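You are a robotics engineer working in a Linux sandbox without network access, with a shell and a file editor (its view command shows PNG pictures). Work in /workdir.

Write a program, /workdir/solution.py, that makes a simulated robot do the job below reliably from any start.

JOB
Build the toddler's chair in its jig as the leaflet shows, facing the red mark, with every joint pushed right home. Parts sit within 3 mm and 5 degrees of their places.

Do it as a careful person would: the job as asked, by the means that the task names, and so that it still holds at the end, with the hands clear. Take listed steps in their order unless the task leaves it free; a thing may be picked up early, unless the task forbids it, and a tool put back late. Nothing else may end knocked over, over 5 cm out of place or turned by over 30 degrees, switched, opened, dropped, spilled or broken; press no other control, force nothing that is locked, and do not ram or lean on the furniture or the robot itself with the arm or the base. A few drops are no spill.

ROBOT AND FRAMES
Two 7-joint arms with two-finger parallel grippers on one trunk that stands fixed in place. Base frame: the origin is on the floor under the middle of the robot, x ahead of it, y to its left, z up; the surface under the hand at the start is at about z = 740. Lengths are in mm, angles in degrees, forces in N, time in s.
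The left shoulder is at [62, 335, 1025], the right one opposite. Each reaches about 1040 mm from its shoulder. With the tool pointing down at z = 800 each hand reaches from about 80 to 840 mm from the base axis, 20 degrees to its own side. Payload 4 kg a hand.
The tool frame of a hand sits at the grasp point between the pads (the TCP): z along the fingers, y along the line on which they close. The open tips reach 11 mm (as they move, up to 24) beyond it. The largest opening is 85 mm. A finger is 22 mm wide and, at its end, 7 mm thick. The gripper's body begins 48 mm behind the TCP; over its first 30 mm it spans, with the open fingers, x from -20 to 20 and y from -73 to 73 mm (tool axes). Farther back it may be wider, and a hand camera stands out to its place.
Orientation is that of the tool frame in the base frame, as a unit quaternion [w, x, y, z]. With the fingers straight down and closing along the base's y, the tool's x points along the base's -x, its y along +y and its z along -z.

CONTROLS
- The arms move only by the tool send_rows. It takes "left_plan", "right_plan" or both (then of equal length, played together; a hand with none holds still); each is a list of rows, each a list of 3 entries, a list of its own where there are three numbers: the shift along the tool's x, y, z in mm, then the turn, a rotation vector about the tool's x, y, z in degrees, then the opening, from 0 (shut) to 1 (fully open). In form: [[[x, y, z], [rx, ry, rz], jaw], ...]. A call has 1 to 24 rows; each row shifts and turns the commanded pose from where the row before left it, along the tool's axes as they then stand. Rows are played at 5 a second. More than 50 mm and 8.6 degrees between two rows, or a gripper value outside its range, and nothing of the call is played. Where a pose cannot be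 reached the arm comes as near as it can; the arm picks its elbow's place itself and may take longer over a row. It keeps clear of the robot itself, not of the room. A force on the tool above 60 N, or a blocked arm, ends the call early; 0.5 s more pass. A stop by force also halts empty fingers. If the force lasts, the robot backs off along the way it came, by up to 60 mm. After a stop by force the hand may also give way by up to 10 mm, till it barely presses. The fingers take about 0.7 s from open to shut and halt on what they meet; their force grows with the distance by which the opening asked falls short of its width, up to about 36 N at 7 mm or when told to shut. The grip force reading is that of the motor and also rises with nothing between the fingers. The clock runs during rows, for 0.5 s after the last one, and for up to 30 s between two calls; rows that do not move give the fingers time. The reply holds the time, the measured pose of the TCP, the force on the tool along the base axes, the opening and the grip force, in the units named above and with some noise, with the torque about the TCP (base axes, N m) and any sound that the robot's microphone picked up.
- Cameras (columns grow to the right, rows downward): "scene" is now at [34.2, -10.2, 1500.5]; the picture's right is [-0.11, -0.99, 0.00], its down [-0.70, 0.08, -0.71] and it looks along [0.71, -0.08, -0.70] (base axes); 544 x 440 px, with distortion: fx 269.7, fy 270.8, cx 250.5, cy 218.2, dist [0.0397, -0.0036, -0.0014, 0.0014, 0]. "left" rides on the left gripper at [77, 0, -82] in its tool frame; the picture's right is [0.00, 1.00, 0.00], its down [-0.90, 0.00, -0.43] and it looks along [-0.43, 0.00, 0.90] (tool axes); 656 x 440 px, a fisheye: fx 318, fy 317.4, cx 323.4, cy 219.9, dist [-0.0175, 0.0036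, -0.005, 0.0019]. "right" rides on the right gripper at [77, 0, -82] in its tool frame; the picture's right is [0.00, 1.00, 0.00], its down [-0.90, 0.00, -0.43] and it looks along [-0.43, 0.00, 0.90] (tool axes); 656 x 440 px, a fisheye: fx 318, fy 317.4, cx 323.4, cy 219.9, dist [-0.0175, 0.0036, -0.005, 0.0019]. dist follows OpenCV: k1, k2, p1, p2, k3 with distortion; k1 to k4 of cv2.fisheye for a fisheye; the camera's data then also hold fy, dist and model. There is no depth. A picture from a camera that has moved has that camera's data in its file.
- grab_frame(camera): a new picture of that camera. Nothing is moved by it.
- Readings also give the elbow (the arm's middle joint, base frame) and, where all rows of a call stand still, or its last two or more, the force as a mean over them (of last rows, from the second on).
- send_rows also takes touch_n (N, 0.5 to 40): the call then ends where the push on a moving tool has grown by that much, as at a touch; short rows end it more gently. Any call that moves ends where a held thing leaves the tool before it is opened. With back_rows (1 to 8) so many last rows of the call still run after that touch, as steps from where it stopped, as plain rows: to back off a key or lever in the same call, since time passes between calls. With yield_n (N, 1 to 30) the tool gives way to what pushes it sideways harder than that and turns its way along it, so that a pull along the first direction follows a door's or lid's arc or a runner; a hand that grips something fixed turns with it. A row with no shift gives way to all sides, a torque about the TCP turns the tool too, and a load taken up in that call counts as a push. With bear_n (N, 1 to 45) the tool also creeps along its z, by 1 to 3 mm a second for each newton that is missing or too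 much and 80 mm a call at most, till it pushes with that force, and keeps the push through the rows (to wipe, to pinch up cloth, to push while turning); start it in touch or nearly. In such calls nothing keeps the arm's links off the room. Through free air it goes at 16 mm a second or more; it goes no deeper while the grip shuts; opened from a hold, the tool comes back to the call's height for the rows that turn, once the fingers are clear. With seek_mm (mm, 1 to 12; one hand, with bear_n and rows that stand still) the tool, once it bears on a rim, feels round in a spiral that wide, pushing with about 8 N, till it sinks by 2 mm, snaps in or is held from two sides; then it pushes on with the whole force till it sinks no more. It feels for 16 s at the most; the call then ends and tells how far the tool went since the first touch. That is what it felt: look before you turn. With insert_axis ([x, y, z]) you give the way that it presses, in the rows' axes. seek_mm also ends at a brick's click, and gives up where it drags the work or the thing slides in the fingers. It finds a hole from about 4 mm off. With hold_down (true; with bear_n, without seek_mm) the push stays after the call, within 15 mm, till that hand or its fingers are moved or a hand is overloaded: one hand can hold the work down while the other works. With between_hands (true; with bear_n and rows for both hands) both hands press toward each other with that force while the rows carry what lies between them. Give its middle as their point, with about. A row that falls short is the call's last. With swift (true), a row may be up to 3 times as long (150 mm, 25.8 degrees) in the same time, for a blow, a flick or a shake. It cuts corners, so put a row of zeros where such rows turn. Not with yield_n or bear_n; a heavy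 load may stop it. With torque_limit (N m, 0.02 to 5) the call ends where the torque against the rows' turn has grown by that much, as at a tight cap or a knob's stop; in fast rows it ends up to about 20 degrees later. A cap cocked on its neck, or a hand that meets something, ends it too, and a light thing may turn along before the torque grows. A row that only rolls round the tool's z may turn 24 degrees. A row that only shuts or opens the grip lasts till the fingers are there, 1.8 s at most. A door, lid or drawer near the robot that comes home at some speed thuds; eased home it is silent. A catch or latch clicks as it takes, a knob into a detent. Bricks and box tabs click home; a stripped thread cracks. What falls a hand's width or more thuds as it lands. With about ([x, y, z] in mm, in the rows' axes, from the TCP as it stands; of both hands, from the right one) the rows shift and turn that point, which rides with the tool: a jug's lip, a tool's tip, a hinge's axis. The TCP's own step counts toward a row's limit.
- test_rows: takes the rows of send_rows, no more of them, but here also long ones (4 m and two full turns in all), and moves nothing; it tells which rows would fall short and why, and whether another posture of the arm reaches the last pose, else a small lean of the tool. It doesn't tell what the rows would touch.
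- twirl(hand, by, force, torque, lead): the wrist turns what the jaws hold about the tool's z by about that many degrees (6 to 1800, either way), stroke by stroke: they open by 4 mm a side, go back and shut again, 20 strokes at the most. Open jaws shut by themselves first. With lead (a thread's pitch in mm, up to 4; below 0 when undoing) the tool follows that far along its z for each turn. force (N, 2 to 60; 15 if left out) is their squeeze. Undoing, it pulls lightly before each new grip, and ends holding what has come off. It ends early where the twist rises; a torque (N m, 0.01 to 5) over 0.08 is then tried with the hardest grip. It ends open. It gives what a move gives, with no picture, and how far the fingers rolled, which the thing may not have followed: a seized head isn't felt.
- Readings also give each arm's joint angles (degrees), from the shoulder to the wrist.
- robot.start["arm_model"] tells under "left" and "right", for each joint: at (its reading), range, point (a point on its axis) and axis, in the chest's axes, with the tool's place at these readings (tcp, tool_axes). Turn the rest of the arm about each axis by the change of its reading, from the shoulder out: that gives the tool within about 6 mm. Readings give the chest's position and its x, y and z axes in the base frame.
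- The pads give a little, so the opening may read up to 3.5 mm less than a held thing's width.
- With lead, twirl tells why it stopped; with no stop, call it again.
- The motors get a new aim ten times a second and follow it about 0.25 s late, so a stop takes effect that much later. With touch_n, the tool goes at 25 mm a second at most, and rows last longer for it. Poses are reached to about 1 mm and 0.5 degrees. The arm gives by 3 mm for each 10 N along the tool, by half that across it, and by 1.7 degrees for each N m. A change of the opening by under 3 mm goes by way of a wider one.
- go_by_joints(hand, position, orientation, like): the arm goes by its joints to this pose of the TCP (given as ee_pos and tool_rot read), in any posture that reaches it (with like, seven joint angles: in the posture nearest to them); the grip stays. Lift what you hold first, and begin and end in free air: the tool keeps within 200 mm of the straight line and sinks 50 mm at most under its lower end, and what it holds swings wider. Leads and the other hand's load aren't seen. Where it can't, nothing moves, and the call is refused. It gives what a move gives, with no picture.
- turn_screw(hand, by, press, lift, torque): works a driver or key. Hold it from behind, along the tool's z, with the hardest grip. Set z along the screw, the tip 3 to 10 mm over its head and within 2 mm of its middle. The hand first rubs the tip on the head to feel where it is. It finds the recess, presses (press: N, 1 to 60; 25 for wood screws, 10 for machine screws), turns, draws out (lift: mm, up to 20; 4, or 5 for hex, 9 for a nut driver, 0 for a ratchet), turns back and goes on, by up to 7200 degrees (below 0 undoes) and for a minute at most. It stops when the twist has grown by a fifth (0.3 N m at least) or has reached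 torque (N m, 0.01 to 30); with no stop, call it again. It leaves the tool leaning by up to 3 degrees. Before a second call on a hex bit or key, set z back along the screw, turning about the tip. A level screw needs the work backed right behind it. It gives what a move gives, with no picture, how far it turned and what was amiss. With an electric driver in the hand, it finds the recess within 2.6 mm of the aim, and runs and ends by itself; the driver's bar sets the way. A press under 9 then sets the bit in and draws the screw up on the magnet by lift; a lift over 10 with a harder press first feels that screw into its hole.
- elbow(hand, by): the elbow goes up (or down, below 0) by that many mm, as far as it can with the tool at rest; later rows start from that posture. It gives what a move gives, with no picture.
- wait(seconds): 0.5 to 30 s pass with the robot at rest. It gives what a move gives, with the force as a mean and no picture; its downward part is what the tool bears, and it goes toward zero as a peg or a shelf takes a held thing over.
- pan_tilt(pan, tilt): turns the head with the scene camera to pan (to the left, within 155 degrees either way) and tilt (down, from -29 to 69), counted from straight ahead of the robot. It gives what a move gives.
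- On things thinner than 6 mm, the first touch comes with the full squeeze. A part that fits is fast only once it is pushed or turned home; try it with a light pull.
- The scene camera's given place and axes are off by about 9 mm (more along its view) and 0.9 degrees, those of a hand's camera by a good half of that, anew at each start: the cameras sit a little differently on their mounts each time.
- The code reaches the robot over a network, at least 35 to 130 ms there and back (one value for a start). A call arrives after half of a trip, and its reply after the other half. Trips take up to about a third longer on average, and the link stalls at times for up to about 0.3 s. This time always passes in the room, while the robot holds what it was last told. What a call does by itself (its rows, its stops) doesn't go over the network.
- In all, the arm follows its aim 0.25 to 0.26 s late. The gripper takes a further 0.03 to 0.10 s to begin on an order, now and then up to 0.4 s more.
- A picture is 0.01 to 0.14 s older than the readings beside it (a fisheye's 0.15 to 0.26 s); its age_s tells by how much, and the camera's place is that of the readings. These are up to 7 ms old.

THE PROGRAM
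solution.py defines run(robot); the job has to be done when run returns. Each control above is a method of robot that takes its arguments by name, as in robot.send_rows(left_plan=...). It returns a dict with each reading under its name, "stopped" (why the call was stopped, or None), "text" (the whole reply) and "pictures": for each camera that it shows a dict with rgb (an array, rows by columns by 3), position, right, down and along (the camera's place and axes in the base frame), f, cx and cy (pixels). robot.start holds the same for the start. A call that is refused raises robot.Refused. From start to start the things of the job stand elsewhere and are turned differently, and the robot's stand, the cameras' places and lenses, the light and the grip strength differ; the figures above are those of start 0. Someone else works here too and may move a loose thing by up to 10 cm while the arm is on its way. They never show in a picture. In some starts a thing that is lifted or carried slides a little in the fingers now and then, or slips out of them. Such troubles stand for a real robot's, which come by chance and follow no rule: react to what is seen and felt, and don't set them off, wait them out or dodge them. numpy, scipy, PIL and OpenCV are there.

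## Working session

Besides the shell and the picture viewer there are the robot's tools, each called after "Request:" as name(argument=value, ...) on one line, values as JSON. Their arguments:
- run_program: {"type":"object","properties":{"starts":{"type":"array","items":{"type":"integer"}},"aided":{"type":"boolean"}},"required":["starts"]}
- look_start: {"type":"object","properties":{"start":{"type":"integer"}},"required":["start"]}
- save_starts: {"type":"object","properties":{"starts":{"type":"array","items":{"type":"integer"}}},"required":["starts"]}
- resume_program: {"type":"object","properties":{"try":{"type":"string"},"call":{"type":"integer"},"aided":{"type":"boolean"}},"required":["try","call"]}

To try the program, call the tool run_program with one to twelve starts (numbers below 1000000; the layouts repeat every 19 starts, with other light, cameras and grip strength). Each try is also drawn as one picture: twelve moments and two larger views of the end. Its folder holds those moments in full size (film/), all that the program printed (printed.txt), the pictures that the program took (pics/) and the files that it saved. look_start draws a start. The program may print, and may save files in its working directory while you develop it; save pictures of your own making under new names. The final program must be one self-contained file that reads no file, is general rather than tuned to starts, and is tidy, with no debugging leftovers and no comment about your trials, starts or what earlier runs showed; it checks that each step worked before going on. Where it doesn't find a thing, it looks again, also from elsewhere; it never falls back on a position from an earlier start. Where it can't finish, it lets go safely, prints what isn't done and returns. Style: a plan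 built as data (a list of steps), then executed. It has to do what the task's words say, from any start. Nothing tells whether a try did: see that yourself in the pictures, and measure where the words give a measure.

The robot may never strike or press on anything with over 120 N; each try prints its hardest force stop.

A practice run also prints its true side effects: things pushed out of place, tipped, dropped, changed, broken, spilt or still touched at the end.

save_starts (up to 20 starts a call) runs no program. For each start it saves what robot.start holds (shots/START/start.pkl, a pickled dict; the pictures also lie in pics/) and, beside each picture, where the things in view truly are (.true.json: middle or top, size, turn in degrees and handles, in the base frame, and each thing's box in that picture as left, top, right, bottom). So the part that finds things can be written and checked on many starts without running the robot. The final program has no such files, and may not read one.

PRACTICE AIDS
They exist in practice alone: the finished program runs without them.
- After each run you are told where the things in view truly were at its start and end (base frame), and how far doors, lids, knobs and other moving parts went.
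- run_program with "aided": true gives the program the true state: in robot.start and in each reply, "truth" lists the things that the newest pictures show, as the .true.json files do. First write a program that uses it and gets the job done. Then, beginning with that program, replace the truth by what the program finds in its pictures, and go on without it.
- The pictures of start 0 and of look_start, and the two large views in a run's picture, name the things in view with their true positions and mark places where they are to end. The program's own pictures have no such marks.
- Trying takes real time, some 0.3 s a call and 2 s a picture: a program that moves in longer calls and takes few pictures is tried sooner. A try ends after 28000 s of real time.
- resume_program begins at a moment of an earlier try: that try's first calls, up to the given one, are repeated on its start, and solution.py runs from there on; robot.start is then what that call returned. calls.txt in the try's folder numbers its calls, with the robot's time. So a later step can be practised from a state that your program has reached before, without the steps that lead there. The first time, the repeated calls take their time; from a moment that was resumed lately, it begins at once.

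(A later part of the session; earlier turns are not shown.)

```bash
cd /workdir; cat src/h_grasp.py; cat dev/mk.py dev/rec.py; export OMP_NUM_THREADS=1; python dev/mk.py runs/020_start3 442
```

```text
# ---------------------------------------------------------------------------- choosing grasps

ACROSS = {"x": turn(z=90), "y": np.eye(4), "z": turn(x=90)}

# For each kind: the axes across which it is gripped and its width there; then, each with its cost,
# the spots along its x, those along its z, and how far the pads reach past the spot.
RAIL_HOLDS = [("y", 18, {0: 0, 25: 2, 50: 6}, {17: 0}, {12: 0, 4: 2, -4: 4}),
              ("z", 34, {0: 0, 58: 7}, {17: 0}, {5: 0, 0: 2})]
HOLDS = {
    "leg": [("xy", 38, {0: 0}, {102: 0, 120: 2, 65: 3, 28: 3}, {14: 0, -4: 4})],
    "plain rail": RAIL_HOLDS,
    "pinned rail": RAIL_HOLDS,
    "board": [("y", 56, {0: 0, 15: 3, 35: 8, 65: 16}, {8: 0}, {5: 0, 1: 1.5})],
    "peg": [("xy", 12, {0: 0}, {39: 0, 15: 0, 47: 2, 7: 2}, {8: 0, 3: 1}),
            ("z", 54, {0: 8}, {27: 0}, {4: 0})],
    "post": [("xy", 28, {0: 0}, {152: 0, 110: 3, 75: 6}, {10: 0, -2: 4})],
    "slat": [("y", 8, {0: 0, 12: 1, 24: 2, 36: 4}, {19: 0}, {12: 0, 2: 2}),
             ("z", 24, {0: 0, 20: 2, 40: 4}, {19: 0}, {1.5: 0, -2: 4})],
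    "top rail": [("y", 24, {0: 0, 20: 1, 40: 4}, {26: 0}, {16: 0, 2: 2}),
                 ("z", 52, {0: 0, 20: 3}, {26: 0}, {8: 0, 0: 2})],
}
LEAST_GAP = 1.0
ASIDE, SHOVE = "aside", "shove"


@dataclass(eq=False)
class Step:
    """One part to be set in one place."""
    name: str
    kind: str
    place: np.ndarray   # in the plan: from the middle of the jig's plate
    depth: float        # how far the part sinks from meeting its joint till it is home
    early: float = 0.0  # how far short of home the fingers may let go where they have no room

    def in_jig(self, jig):
        return replace(self, place=jig.pose @ shift(z=PLATE) @ self.place)


@dataclass(eq=False)
class Grasp:
    """The tool's pose in the frame of a part, and the part's width there."""
    pose: np.ndarray
    width: float
    cost: float = 0.0


@dataclass(eq=False)
class Approach:
    """The hand looks from lookout, swings to entry, goes straight to tool and leaves by exit."""
    lookout: Stance
    entry: Stance
    tool: np.ndarray
    exit: np.ndarray
    opening: float
    cost: float


@dataclass(eq=False)
class Carry:
    """One hand takes one part to the place of a step."""
    hand: Hand
    body: Body
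    grasp: Grasp
    skew: tuple
    pick: Approach
    step: Step
    put: Approach


@functools.cache
def grasps_of(kind):
    grasps = []
    for axes, width, along_x, along_z, bites in HOLDS[kind]:
        probes = probes_of(hand_shape(width - 8))
        behind_pads = probes[probes[:, 2] < finger_reach(width) - 47]
        along_x = {sign * x: cost for x, cost in along_x.items() for sign in (1, -1)}
        pitches = np.arange(0, 360, 7.5)
        for axis, x, z, bite, pitch, flip in itertools.product(axes, along_x, along_z, bites, pitches, (0, 180)):
            skew = np.radians(abs((pitch + 45) % 90 - 45))
            tip = (bite - 11 * np.sin(skew)) / np.cos(skew)
            pose = shift(x, 0, z) @ ACROSS[axis] @ turn(y=pitch) @ turn(z=flip) @ shift(z=tip - finger_reach(width))
            if SHAPES[kind].distance(apply(pose, behind_pads)).min() > 0:
                grasps.append(Grasp(pose, width, along_x[x] + along_z[z] + bites[bite]))
    return grasps


def shoves(body, middle, direction, z):
    """Grasps that set the finger tips, at height z, just before a body, to shove it along a line through middle."""
    across = body.pose[:3, 1] * np.sign(body.pose[0, 1])
    square = np.degrees(np.arctan2(across[1], across[0])) if lean_of(body.pose) < 5 else 0.0
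    slants = (35, 25, 45, 55, 15) if z > TABLE_Z + 10 else (55, 45, 35, 0)
    stances = [(46, 0)] + [(0, heading) for heading in (20, -20, 40, -40, 55, -55, 90, -90)]
    for (width, heading), slant, flip in itertools.product(stances, slants, (90, 270)):
        tool = turn(z=square + heading - 90) @ turn(x=slant) @ turn(z=flip) @ DOWN
        fingers = apply(tool, probes_of(finger_shape(width + 14, 1.5)))
        spot = np.r_[middle[:2], z] - fingers[fingers[:, 2] < fingers[:, 2].min() + 0.1].mean(0) - 170 * direction
        for _ in range(12):
            spot += direction * (gap_to(fingers + spot, [body], 60) - 3)
        if gap_to(fingers[fingers[:, 2] < fingers[:, 2].min() + 25] + spot, [body], 5) < 4:
            yield Grasp(shift(*spot) @ tool, width)


def symmetries(kind):
    """The turns that leave a part as it was."""
    yaws = {"leg": (0,), "post": (0,), "peg": (0, 90, 180, 270)}.get(kind, (0, 180))
    turns = [turn(z=yaw) for yaw in yaws]
    if kind in ("plain rail", "board", "slat", "peg"):
        turns += [pose @ shift(z=SHAPES[kind].high[2]) @ turn(x=180) for pose in turns]
    return turns


def slant_of(tool):
    """The angle between the fingers and straight down."""
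    return 180 - lean_of(tool)


def way_out(hand, tool, body, opening, bodies):
    """The pose straight back from tool where the fingers are clear of body, and the least gap so far."""
    probes, between = probes_of(hand_shape(round(opening))), probes_of(finger_shape(0))
    upward = [unit(UP - tool[2, 1] * tool[:3, 1])] if abs(tool[2, 1]) < 0.7 else []
    for direction in upward + [-tool[:3, 2]]:
        gap = 15.0
        for distance in range(0, 110, 6):
            pose = shift(*direction * distance) @ tool
            gap = hand.room.gap(apply(pose, probes), bodies, gap)
            if gap < LEAST_GAP or gap_to(apply(pose, probes), [body], 5) < LEAST_GAP:
                break
            if gap_to(apply(pose, between), [body], 15) > 10:
                if hand.stance(pose):
                    return pose, gap
                break
    return None, 0.0


def stance_near(hand, tool, bodies):
    """A stance at the tool pose, drawn toward the shoulder or the wrist as far as reach and room demand."""
    inward, back = unit((shoulder_of(hand.side) - tool[:3, 3]) * [1, 1, 0]), tool[:3, 2] * [-1, -1, 0]
    for offset in (0 * inward, 20 * inward, 40 * inward, 50 * back, 70 * inward, 100 * back):
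        stance = hand.stance(shift(*offset) @ tool)
        if stance and hand.room.gap(apply(stance.tool, probes_of(hand_shape(85))), bodies, 10) > 8:
            return stance
    return None


def approach(hand, lookout, entry, tool, leave, opening, gap, bodies):
    """The approach by these poses, if the arm can take them all in one posture."""
    stances = [stance_near(hand, lookout, bodies), *map(hand.stance, (entry, tool, leave))]
    if not all(stances):
        return None
    joints = np.array([stance.joints for stance in stances])
    if np.ptp(joints, axis=0).max() > 60 or min(hand.arm_gap(q, bodies, hand.other.rest) for q in joints[::2]) < 10:
        return None
    strain = max(0.0, (abs(joints) - JOINT_LIMITS).max() + 10) + max(0.0, 28 - joints[1:, 3].min())
    return Approach(stances[0], stances[1], tool, leave, opening, 8 / (gap + 1) + strain / 8)


def pick_approach(hand, body, grasp, skew):
    """With a skew, a roll and a yaw, the fingers close aslant, and the part rights itself between them."""
    square = body.pose @ grasp.pose
    spot, axis = apply(square, [0, 0, 15]), unit(square[[1, 0, 2], 1] * [1, -1, 0])
    tool = shift(*spot) @ turn(z=skew[1]) @ turn(*skew[0] * axis) @ shift(*-spot) @ square
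    if not hand.stance(tool):
        return None
    bodies = hand.room.besides(body)
    for spare, cost in ((14, 0), (7, 3)):
        opening = min(85.0, grasp.width + spare + 0.5 * norm(skew))
        entry, gap = way_out(hand, tool, body, opening, bodies)
        if entry is not None:
            rise = max(40.0, TABLE_Z + LEG_HEIGHT + 45 - entry[2, 3])
            lifted = shift(z=TENON + 12 if body.kind == "post" else 42) @ tool
            way = approach(hand, shift(z=rise) @ entry, entry, tool, lifted, opening, gap, bodies)
            missed = sum(max(offset_of(tool, miss)) < 20 for miss in hand.room.misses)
            return way and replace(way, cost=way.cost + cost + 8 * missed)
    return None


def put_approach(hand, step, grasp, bodies):
    """The approach that takes a part so held as near to home as the hand has room to go."""
    home, opening = step.place @ grasp.pose, grasp.width + 6
    entry = shift(z=step.depth + 6) @ home
    if not hand.stance(entry):
        return None
    probes = apply(home, probes_of(hand_shape(round(opening))))
    early, gap = None, 15.0
    for height in np.linspace(step.depth + 6, 0, 23):
        here = hand.room.gap(probes + height * UP, bodies, gap)
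        if here < (3 if step.kind == "slat" else LEAST_GAP):
            break
        early, gap = height, here
    if early is None or early > step.early:
        return None
    tool = shift(z=early) @ home
    leave, _ = way_out(hand, tool, part(step.kind, shift(z=early) @ step.place), opening, bodies)
    if leave is None:
        return None
    if abs(tool[2, 1]) < 0.7 and entry[2, 3] > leave[2, 3]:
        leave = entry
    # A peg comes by way of the seat's middle, from where it cannot fall off the table.
    by = (hand.room.jig.middle - step.place[:3, 3]) * [1, 0.6, 0] * (step.kind == "peg" and step.name != ASIDE)
    way = approach(hand, shift(*by + 30 * UP) @ entry, entry, tool, leave, opening, gap, bodies)
    return way and replace(way, cost=way.cost + slant_of(tool) / 10 + early / 6)


def free_places(room, body):
    """Places in the stand or on the table, easy to reach, where a part can be set down for a new grip."""
    others = room.besides(body)
    for holder, yaw in itertools.product(room.holders, (0, 90, 180, 270)):
        if holder.kind == body.kind and not any(holder.overlaps(other) for other in others if other in room.loose):
            depth = TABLE_Z + STAND_HEIGHT - holder.pose[2, 3]
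            yield Step(ASIDE, body.kind, holder.pose @ turn(z=yaw), depth, depth - 18)
    attitudes = [] if body.kind in ("post", "peg") else [np.eye(4)]
    if lean_of(body.pose) > 45:
        sides = [turn(x=90), turn(x=-90)] + ([turn(y=90), turn(y=-90)] if body.kind in SQUARE else [turn(x=180)])
        attitudes.append(max(sides, key=lambda side: side[2, :3] @ body.pose[2, :3]))
    relief, (x, y, _) = Relief(others), room.jig.middle
    clearance = cv2.distanceTransform(np.uint8(relief.heights < TABLE_Z + 1), cv2.DIST_L2, 3)
    spots = np.array([(x + dx, y + dy) for dx in range(-130, 200, 10) for dy in range(-540, 481, 10)])
    for attitude, yaw, side in itertools.product(attitudes, (90, 0, 180, 270, 45, 135, 225, 315), (1, -1)):
        pose = resting(body.kind, turn(z=yaw) @ attitude, TABLE_Z).pose
        outlines = spots[:, None] + apply(pose, body.shape.edge_points[::3])[:, :2]
        gaps = sample(clearance, outlines - relief.ORIGIN).min(1) * (outlines[..., 0].min(1) > x - 155)
        handy = [500, 280 * side * np.sign(body.middle[1] - y)]
        best = np.argmax(np.where(gaps > 12, 8 * np.minimum(gaps, 55) - norm(spots - handy, axis=1), -np.inf))
        if gaps[best] > 12:
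            yield Step(ASIDE, body.kind, shift(*spots[best]) @ pose, 4, 4)


def skews_of(body):
    """The rolls and yaws by which the fingers may close askew on a part."""
    upright = lean_of(body.pose) < 8
    most = {"post": 0, "peg": 0, "slat": 0, "leg": 10, "board": 15}.get(body.kind, 35) if upright else 30
    rolls = [(roll, 0) for roll in range(-most, most + 1, 5 if upright else 10)]
    return rolls + ([] if upright else list(itertools.product((-20, 0, 20), (-25, 25))))


@contextlib.contextmanager
def imagined(bodies, move):
    """Takes the bodies to be moved, for the time being."""
    poses = [body.pose for body in bodies]
    for body in bodies:
        body.pose = move @ body.pose
    try:
        yield
    finally:
        for body, pose in zip(bodies, poses):
            body.pose = pose


class Planner:
    """Chooses the hand, the part and the grasp for a step."""

    def __init__(self, room):
        self.room, self.picks = room, {}

    def pick(self, hand, body, grasp, skew):
        key = hand, body.pose.tobytes(), grasp, skew
        if key not in self.picks:
            self.picks[key] = pick_approach(hand, body, grasp, skew)
        return self.picks[key]

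    def direct(self, step, parts):
        """The cheapest way for one hand to carry one of the parts to the step's place, or None."""
        room = self.room
        put_for = functools.cache(lambda hand, same, grasp, body: put_approach(hand, same, grasp, room.besides(body)))
        alike = [replace(step, place=step.place @ symmetry) for symmetry in symmetries(step.kind)]
        options = []
        for body, grasp in itertools.product(parts, grasps_of(step.kind)):
            taken = slant_of(body.pose @ grasp.pose)
            for same, hand in itertools.product(alike, room.hands) if taken < 80 else []:
                given = slant_of(same.place @ grasp.pose)
                cost = grasp.cost + taken / 20 + given / 10 + max(0.0, -hand.side * body.middle[1]) / 100
                if given < 95:
                    options += [(cost + abs(roll) / 3 + abs(yaw) / 2, hand, body, grasp, (roll, yaw), same)
                                for roll, yaw in skews_of(body)]
        best, least = None, np.inf
        for cost, hand, body, grasp, skew, same in sorted(options, key=lambda option: option[0]):
            if cost + 2 > least:
                break
            pick = self.pick(hand, body, grasp, skew)
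            put = pick and put_for(hand, same, grasp, body)
            if put:
                total = cost + pick.cost + put.cost + abs(pick.lookout.joints - put.lookout.joints).max() / 120
                if total < least:
                    best, least = Carry(hand, body, grasp, skew, pick, same, put), total
        return best

    def shove(self, body, offset):
        """A carry that shoves the rack or a lying part over the table by offset, or None."""
        room, move = self.room, shift(*offset)
        group = room.group_of(body)
        others, shares = room.besides(*group), np.linspace(0, 1, 12)
        points = np.vstack([apply(member.pose, probes_of(member.shape)) for member in group])
        gaps = [gap_to(points + share * offset, others, 5) for share in shares]
        if min(gaps) < min(gaps[0], 4) - 1:
            return None
        whole, z = joined(group), max(group[-1].middle[2] - 9 * (len(group) == 1), points[:, 2].min() + 3)
        for grasp, hand in itertools.product(shoves(group[-1], body.middle, unit(offset), z), room.hands):
            pick = pick_approach(hand, whole, grasp, (0, 0))
            probes = apply(grasp.pose, probes_of(hand_shape(grasp.width + 14)))
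            if pick and all(gap_to(probes + share * offset + z * UP, others, 5) > 2 for share in shares for z in (0, 25)):
                poses = (move @ pose for pose in (pick.lookout.tool, pick.entry.tool, pick.tool, pick.entry.tool))
                put = approach(hand, *poses, pick.opening, 10, others)
                if put and abs(put.entry.joints - pick.entry.joints).max() < 70:
                    return Carry(hand, body, grasp, (0, 0), pick, Step(SHOVE, body.kind, move @ body.pose, 0), put)
        return None

    def draw_near(self, step):
        """The shortest shove of the rack that brings all its slats well within reach for the step, or None.

        A slat that is gripped aslant wedges in its slot, so the fingers have to reach it squarely.
        """
        rack = self.room.rack
        group = self.room.group_of(rack) if rack and step.kind == "slat" else []
        if len(group) < 2:
            return None
        inward = -rack.pose[:3, 1] * np.sign(rack.pose[0, 1])
        for spare, distance, veer in itertools.product((25, 5), range(40, 240, 20), (0, 8, -8, 16, -16)):
            offset = distance * apply(turn(z=veer), inward)
            carry = self.shove(rack, offset)
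            with imagined(group, shift(*offset - spare * inward)):
                if carry and all(self.direct(step, [slat]) for slat in group[1:]):
                    return carry
        return None

    def by_stop(self, step, parts):
        """A carry to a place from where there is one to the step's place; else into the open."""
        halfway = None
        for body in parts:
            for stop in free_places(self.room, body):
                carry = self.direct(stop, [body])
                with imagined([body], stop.place @ inverse(body.pose)):
                    if carry and self.direct(step, [body]):
                        return carry
                if not any(max(offset_of(stop.place, used)) < 30 for used in self.room.stops):
                    halfway = halfway or carry and (carry, stop)
        if halfway:
            self.room.stops.append(halfway[1].place)
        return halfway and halfway[0]

    def shove_clear(self, parts):
        """A shove that takes a part that cannot be gripped into the open."""
        room, options = self.room, []
        for body, distance, heading in itertools.product(parts, (45, 90), range(0, 360, 20)):
            offset = apply(turn(z=heading), [distance, 0, 0])
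            points = apply(body.pose, probes_of(body.shape)) + offset
            standing = lean_of(body.pose) < 45 and body.kind in SQUARE + ("slat",)
            if not standing and points[:, 0].min() > room.jig.middle[0] - 150:
                far = max(0.0, body.middle[0] + offset[0] - 650)
                options.append((far / 3 - gap_to(points, room.besides(body), 70), body, offset))
        options.sort(key=lambda option: option[0])
        return next(filter(None, (self.shove(body, offset) for _, body, offset in options)), None)

    def carry(self, step, parts):
        """The next carry on the way of one of the parts to the step's place, or None."""
        return (self.direct(step, parts) or self.draw_near(step)
                or self.by_stop(step, parts) or self.shove_clear(parts))


"""mk.py [run_dir step_name_or_index] builds a dev solution.py"""
import sys,glob,pickle
s=''.join(open(f).read() for f in sorted(glob.glob('/workdir/src/[a-y]_*.py')))
res=None
if len(sys.argv)>1:
    N=[(c,k['state']) for c,k in pickle.load(open(sys.argv[1]+'/notes.pkl','rb')) if 'state' in k]
    c,res=[x for x in N if x[0]<=int(sys.argv[2])][-1]; print('state of call',c)
open('/workdir/solution.py','w').write(s+open('/workdir/dev/rec.py').read()+f'\nDEBUG=False\nRESUME={res!r}\n')


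import pickle, time, traceback
_run = run
class _Rec:
    def __init__(s, robot):
        s._r=robot; s.start=robot.start; s.Refused=robot.Refused; s.log=[('start',{},s.lean(robot.start))]; s.t=0; s.by=collections.Counter()
    def lean(s,r):
        r=dict(r); r['pictures']={c:{k:v for k,v in p.items() if k!='rgb'} for c,p in r.get('pictures',{}).items()}; return r
    def __getattr__(s,n):
        def f(**kw):
            t=time.time(); r=getattr(s._r,n)(**kw); s.t+=time.time()-t; s.by[n]+=time.time()-t; s.log.append((n,kw,s.lean(r))); return r
        return f
NOTES=[]; LOG=open('notes.txt','w')
def note(*a, **k):
    if a:
        print(f'[{len(REC.log)-1}]', *a, file=LOG, flush=True)
        if a[0][:3].isupper(): print(f'[{len(REC.log)-1}]', *a)
    if k: NOTES.append((len(REC.log)-1,k))
def run(robot):
    global REC
    np.set_printoptions(precision=1,suppress=True,linewidth=160)
    REC=_Rec(robot); t=time.time()
    try: _run(REC)
    except Exception: print(traceback.format_exc(limit=-3)); print(traceback.format_exc(),file=LOG,flush=True)
    finally:
        pickle.dump(REC.log,open('log.pkl','wb')); pickle.dump(NOTES,open('notes.pkl','wb'))
        print('real',round(time.time()-t),{k:round(v) for k,v in REC.by.items()},'cpu',round(time.process_time()),file=LOG,flush=True)

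def off(a, b):
    return np.r_[a[:3, 3] - b[:3, 3], b[:3,:3] @ turn_of(inverse(b) @ a)]
def truth_off(body):
    T = [r['truth'] for n, kw, r in REC.log if r.get('truth')]
    T = [t for t in (T[-1] if T else []) if body.kind.split()[0] in t['name']]
    if not T: return ''
    t = min(T, key=lambda t: norm(t['centre'] - body.middle))
    return f"true {t['centre'] - body.middle} tilt {t['tilt']}"
def cdesc(c): return f"{c.hand.name[0]} s{slant_of(c.pick.tool):.0f}/{slant_of(c.put.tool):.0f} r{c.skew[0]},{c.skew[1]} g{c.grasp.cost} e{c.put.tool[2,3]-(c.step.place@c.grasp.pose)[2,3]:.0f}"
def state_of(room):
    return dict(bodies=[(b.kind, b.pose.tolist(), b in room.loose) for b in room.bodies], mounts=[h.mount.error.tolist() for h in room.hands], built={n: room.bodies.index(b) for n, b in room.built.items()}, lost=[(b.kind, b.pose.tolist()) for b in room.lost], holders=[(b.kind, b.pose.tolist()) for b in room.holders], rack_home=room.rack and room.rack_home.tolist())
def start(room):
    if not RESUME: return survey(room)
    room.bodies = [part(k, np.array(p)) for k, p, l in RESUME['bodies']]
    room.loose = [b for b, x in zip(room.bodies, RESUME['bodies']) if x[2]]
    room.jig = room.bodies[0]
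    room.built = {n: room.bodies[i] for n, i in RESUME['built'].items()} if 'built' in RESUME else dict(zip([s.name for s in PLAN], [b for b in room.besides(*room.loose) if b.kind in HOLDS]))
    room.lost, room.holders = ([part(k, np.array(p)) for k, p in RESUME.get(key, [])] for key in ('lost', 'holders'))
    room.rack = next(b for b in room.bodies if b.kind == 'rack'); room.rack_home = np.array(RESUME.get('rack_home', room.rack.pose))
    for h, m in zip(room.hands, RESUME['mounts']): h.mount.error = np.array(m)
state of call 442
```

Request:
resume_program(try="020_start3", call=442, aided=true)

```text
start 3: the program ran to its end; ended at 1486 s after 285 calls; force stops 0; side effects: none; picture: runs/021_start3/film.png
truly, at the start (base frame, mm): slotted leg middle [454.0, -16.0, 805.0], turned -77.0 degrees; slotted leg middle [493.0, -186.0, 805.0], turned -53.0 degrees; slotted leg middle [739.0, -331.0, 805.0], turned 33.0 degrees; slotted leg middle [474.0, -286.0, 805.0], turned 132.0 degrees; plain rail middle [585.0, -267.0, 757.0], turned -109.0 degrees; plain rail middle [487.0, -414.0, 757.0], turned -83.0 degrees; pinned rail middle [669.0, -269.0, 765.0], turned 101.0 degrees; pinned rail middle [692.0, -530.0, 765.0], turned -1.0 degrees; seat board middle [479.0, 312.0, 748.0], turned -89.0 degrees; seat board middle [575.0, 316.0, 748.0], turned -94.0 degrees; seat board middle [679.0, 365.0, 748.0], turned 101.0 degrees; seat board middle [785.0, 374.0, 748.0], turned 91.0 degrees; square peg middle [595.0, -430.0, 793.0], turned -90.0 degrees; square peg middle [650.0, -430.0, 793.0], turned -90.0 degrees; grooved post middle [725.0, -430.0, 844.0], turned -90.0 degrees; grooved post middle [790.0, -430.0, 844.0], turned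 90.0 degrees
truly, at the end (base frame, mm): slotted leg middle [725.0, 100.0, 823.0], turned 180.0 degrees; slotted leg middle [535.0, 100.0, 823.0], turned -90.0 degrees; slotted leg middle [725.0, -90.0, 823.0], turned 90.0 degrees; slotted leg middle [535.0, -90.0, 823.0], turned 0.0 degrees; plain rail middle [535.0, 5.0, 871.0], turned -90.0 degrees; pinned rail middle [630.0, 100.0, 879.0], turned 180.0 degrees; pinned rail middle [630.0, -90.0, 879.0], turned 0.0 degrees; seat board middle [662.0, 5.0, 896.0], turned -90.0 degrees; seat board middle [599.0, 5.0, 896.0], turned -90.0 degrees; seat board middle [725.0, 4.0, 896.0], turned 90.0 degrees; seat board middle [535.0, 5.0, 896.0], turned 90.0 degrees; square peg middle [535.0, 100.0, 881.0], turned -1.0 degrees; square peg middle [535.0, -89.0, 881.0], turned 0.0 degrees; grooved post middle [725.0, 100.0, 956.0], turned -90.0 degrees; grooved post middle [725.0, -90.0, 956.0], turned 90.0 degrees; ladder slat middle [725.0, 5.0, 941.0], turned -90.0 degrees
[16] NOT THERE slat [ 609.3 -269.7  767.3] (np.float64(0.17775856999057024), np.float64(202.86693508523413))
[16] TROUBLE lowest slat: the parts do not lie as they were last seen 
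[28] FOUND slat [ 608.  -269.   767.4] [-1.3  0.7  0. ] lean 6 [0.7, 511.98]
[140] TROUBLE top rail: the parts do not lie as they were last seen 
[172] LENGTHWISE top rail 5.25 30.008459766115866 14.31678921471062
[245] TROUBLE top rail: the top rail does not sit right 
The chair is built.
```

View /workdir/runs/021_start3/film.png

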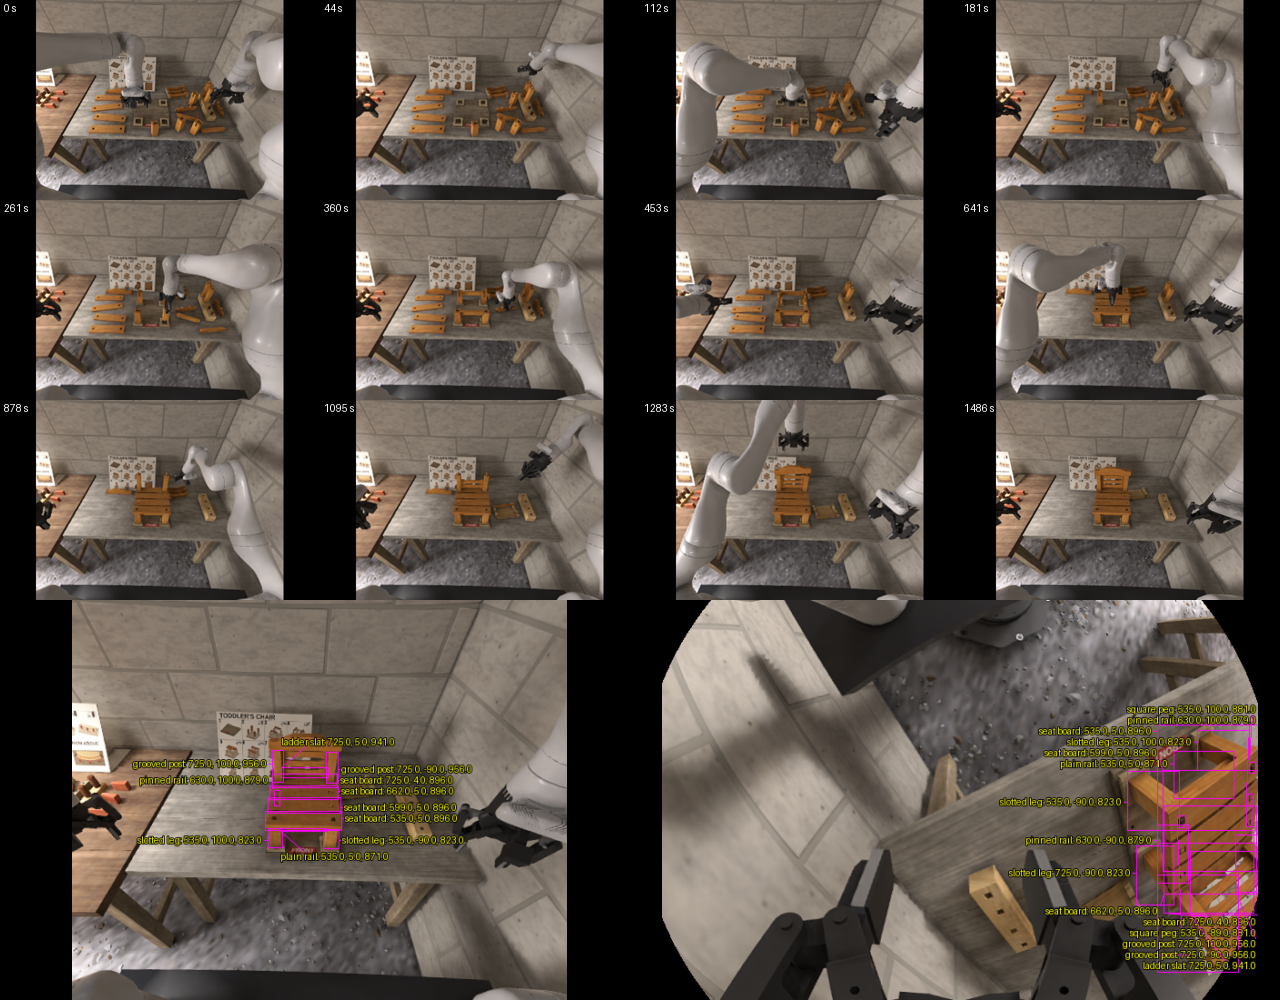

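```bash
cd /workdir; cat runs/021_start3/notes.txt
```

```text
[0] == shove [ 863.2 -220.1  752. ] r s25/25 r0,0 g0.0 e-740
[4] rack [-0.1 -0.9 -0.  -0.   0.   0.1] [0.6, 1037.07]
[8] slid [-216.4  -39.5    0. ] [-2.6 -1.  -0.1  0.   0.1  0. ] [ 0.5  0.8 -0.2]
[12] rack [ 4.  -0.4 -0.   0.   0.   0.2] [0.48, 1028.81]
[12] == lowest slat [ 652.5 -261.4  767.3] r s45/45 r0,0 g1 e70
[16] seen [-0.4  0.2  0.   0.   0.  -0. ] [0.86, 168.02]
[16] NOT THERE slat [ 609.3 -269.7  767.3] (np.float64(0.17775856999057024), np.float64(202.86693508523413))
[16] TROUBLE lowest slat: the parts do not lie as they were last seen 
[16] == search slat [ 609.3 -269.7  767.3]
[28] rack [ 0.9  0.1 -0.  -0.  -0.  -0.2] [0.65, 2074.78]
[28] FOUND slat [ 608.  -269.   767.4] [-1.3  0.7  0. ] lean 6 [0.7, 511.98]
[28] == lowest slat [ 608.  -269.   767.4] r s45/45 r0,0 g1 e70
[31] seen [-0.8 -0.1  0.  -0.   0.1  0.1] [0.74, 203.09]
[40] held 8.2 [  0.1  -0.5 -12.1  -1.1  -0.    0.1] [0.53, 0.6, 0.62, 0.61] 
[44] held 8.2 [-0.   0.   0.6  0.  -0.   0.1] [0.62, 0.62, 0.63, 0.62] 
[46] in False [-0.2  0.4 70.1 -0.  -0.   0.1] 69.5 [0.1 0.3 0. ]
[52] placed [-0.8  0.  -0.   0.  -0.  -0.1] [0.61, 0.66] 
[56] pushed True 20 [ 0.7 -0.2 -0.5]
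[57] == middle slat [ 653.  -261.1  767.3] r s45/45 r0,0 g1 e32
[63] seen [-1.8 -0.1  0.   0.   0.   0.1] [0.79, 168.17]
[72] held 8.2 [-0.2  0.2 -0.9  0.6 -0.  -0.1] [0.59, 0.62, 0.61, 0.62] 
[74] in False [-0.3  0.1 30.8  0.7  0.1 -0.1] 31.9 [0.1 0.1 0.6]
[80] placed [-2.9  0.4 -6.8 -1.8  4.7 -0.4] [0.36, 0.64] 
[84] placed [ 0.4  0.1  0.1 -0.  -0.   0.3] [0.44, 0.62] 
[87] pushed True 20 [ 0.   0.4 -0.5]
[88] == highest slat [ 696.8 -253.6  767.3] r s45/45 r0,0 g1 e0
[94] seen [-2.3  0.7  0.   0.   0.  -0.2] [0.75, 168.02]
[105] held 7.9 [-0.2  0.2 -1.5  0.5 -0.  -0.1] [0.59, 0.62, 0.65, 0.61] 
[109] in True [-0.2 -0.  -0.6  0.3 -0.4 -0. ] 0.0 [0.2 0.2 1. ]
[115] placed [-0.2  0.2 -0.  -0.  -0.  -0. ] [0.51, 0.59] 
[115] == aside [855.1 304.6 766. ] l s15/0 r-15,0 g0 e0
[120] seen [ 0.1  0.5 -0.  -0.   0.   0. ] [0.75, 316.87]
[125] rolled 23.8 23.8
[128] held 23.8 [-0.1  0.3 -1.4  0.6 -0.   0. ] [0.83, 0.79, 0.85, 0.79] 
[130] in True [ 0.4  0.4 -0.6  0.4 -0.1  0.2] 0.0 [0.8 0.2 0.6]
[136] placed [ 0.6 -0.7 -0.1 -0.  -0.   0.1] [0.79, 0.83] 
[136] == top rail [499.8 325.3 766. ] l s52/53 r0,0 g3 e0
[140] seen [ 0.6  3.1  0.   0.  -0.   0.1] [0.85, 119.33]
[140] TROUBLE top rail: the parts do not lie as they were last seen 
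[140] == top rail [500.4 328.4 766. ] l s52/53 r0,0 g3 e0
[143] seen [ 0.2  0.1  0.   0.  -0.  -0. ] [0.86, 120.62]
[152] held 23.7 [-0.4 -0.1  0.1 -0.1  0.   0.3] [0.54, 0.54, 0.67, 0.67] 
[154] in True [-0.5 -0.6 16.6 -0.1 -0.4 -0.1] 0.0 [-0.4  0.6  0.1]
[158] held 23.7 [-0.  -0.   0.   0.1 -0.  -0. ] [0.55, 0.56, 0.69, 0.69] 
[162] held 23.7 [-0.2  0.1 -0.7  0.3  0.  -0.4] [0.6, 0.6, 0.65, 0.65] 
[164] in True [-0.7 -0.4 10.  -0.2 -0.2 -0.2] 0.0 [-0.1 -0.2  0.1]
[168] held 23.7 [ 0.  -1.6 -0.6  3.6 -0.  -0.2] [0.32, 0.51, 0.55, 0.82] 
[172] LENGTHWISE top rail 5.25 30.008459766115866 14.31678921471062
[172] held 23.7 [ 0.1 -1.3 -1.3  3.9 -0.  -0.1] [0.38, 0.57, 0.74, 0.74] 
[174] in True [-0.3  0.4  6.7 -0.7 -0.   0.3] 0.0 [-1.1  0.8  1.7]
[180] placed [ 2.4 -3.7  8.8 -4.3 -0.1  0.6] [0.44, 0.87] 
[184] placed [ 2.2 -1.1  8.8 -4.5  0.2  0.6] [0.26, 0.73] 
[187] placed [ 2.  -1.3  8.9 -4.6  0.5  0.5] [0.3, 0.68] 
[190] pushed True 30 [-0.2  1.1 10.5]
[198] placed [ 2.1 -3.5  9.5 -4.4 -0.1  0.7] [0.42, 0.86] 
[202] placed [ 2.  -0.6  8.8 -4.4  0.   0.7] [0.26, 0.75] 
[205] placed [ 2.  -0.4  8.8 -4.3  0.2  0.8] [0.29, 0.69] 
[208] pushed True 30 [-0.3 -0.  10.7]
[216] placed [ 2.  -3.1  8.9 -4.4  0.3  0.6] [0.44, 0.87] 
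[222] placed [ 2.2 -0.5  8.8 -4.5  0.2  0.7] [0.26, 0.73] 
[225] placed [ 1.9 -0.6  8.9 -4.6  0.4  0.6] [0.3, 0.68] 
[228] pushed True 30 [ 0.   0.2 10.5]
[236] placed [ 2.7 -3.   9.2 -4.4 -0.5  0.9] [0.44, 0.86] 
[242] placed [ 1.9 -0.4  8.7 -4.5  0.3  0.7] [0.27, 0.76] 
[245] placed [ 1.7 -0.8  8.9 -4.5  0.5  0.6] [0.31, 0.7] 
[245] TROUBLE top rail: the top rail does not sit right 
[245] == top rail [ 726.7    6.6 1073.2] l s57/53 r0,0 g3 e0
[248] seen [ 0.2  0.1 -0.1  0.1 -0.2  0.1] [0.65, 194.41]
[256] held 23.9 [-0.  -0.   0.8 -0.3  0.  -0. ] [0.64, 0.67, 0.73, 0.73] 
[258] in True [-0.5 -0.7  0.8 -0.3 -0.2  0. ] 0.0 [ 0.2  0.  -0.9]
[264] placed [ 0.4 -1.1  0.1 -0.   0.   0. ] [0.82, 0.8] 
[264] == shove [ 651.5 -260.9  752. ] r s45/45 r0,0 g0.0 e-740
[268] rack [-0.5 -0.1  0.   0.   0.  -0.1] [0.73, 476.33]
[272] slid [211.7  40.8   0. ] [ 1.1 -0.2  0.4 -0.1 -0.1  0.1] [0.4 0.2 0.2]
[276] rack [-6.4 -3.5  0.  -0.   0.  -0.1] [0.76, 361.06]
[284] final [('le', 0.48, 8.76), ('le', 0.6, 18.76), ('le', 0.09, 5.08), ('le', 0.35, 6.66), ('pl', 0.0, 0.0), ('pl', 0.0, 0.0), ('pi', 0.59, 54.48), ('pi', 0.53, 40.71), ('bo', 0.68, 360.81), ('bo', 0.61, 614.89), ('bo', 0.57, 165.18), ('bo', 0.61, 513.95), ('pe', 0.5, 59.67), ('pe', 0.48, 59.6), ('po', 0.64, 342.49), ('po', 0.72, 280.55), ('sl', 0.67, 243.57), ('sl', 0.7, 254.58), ('sl', 0.6, 238.47), ('to', 0.63, 499.08)]
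real 614 {'go_by_joints': 254, 'wait': 33, 'grab_frame': 56, 'send_rows': 171} cpu 94
```

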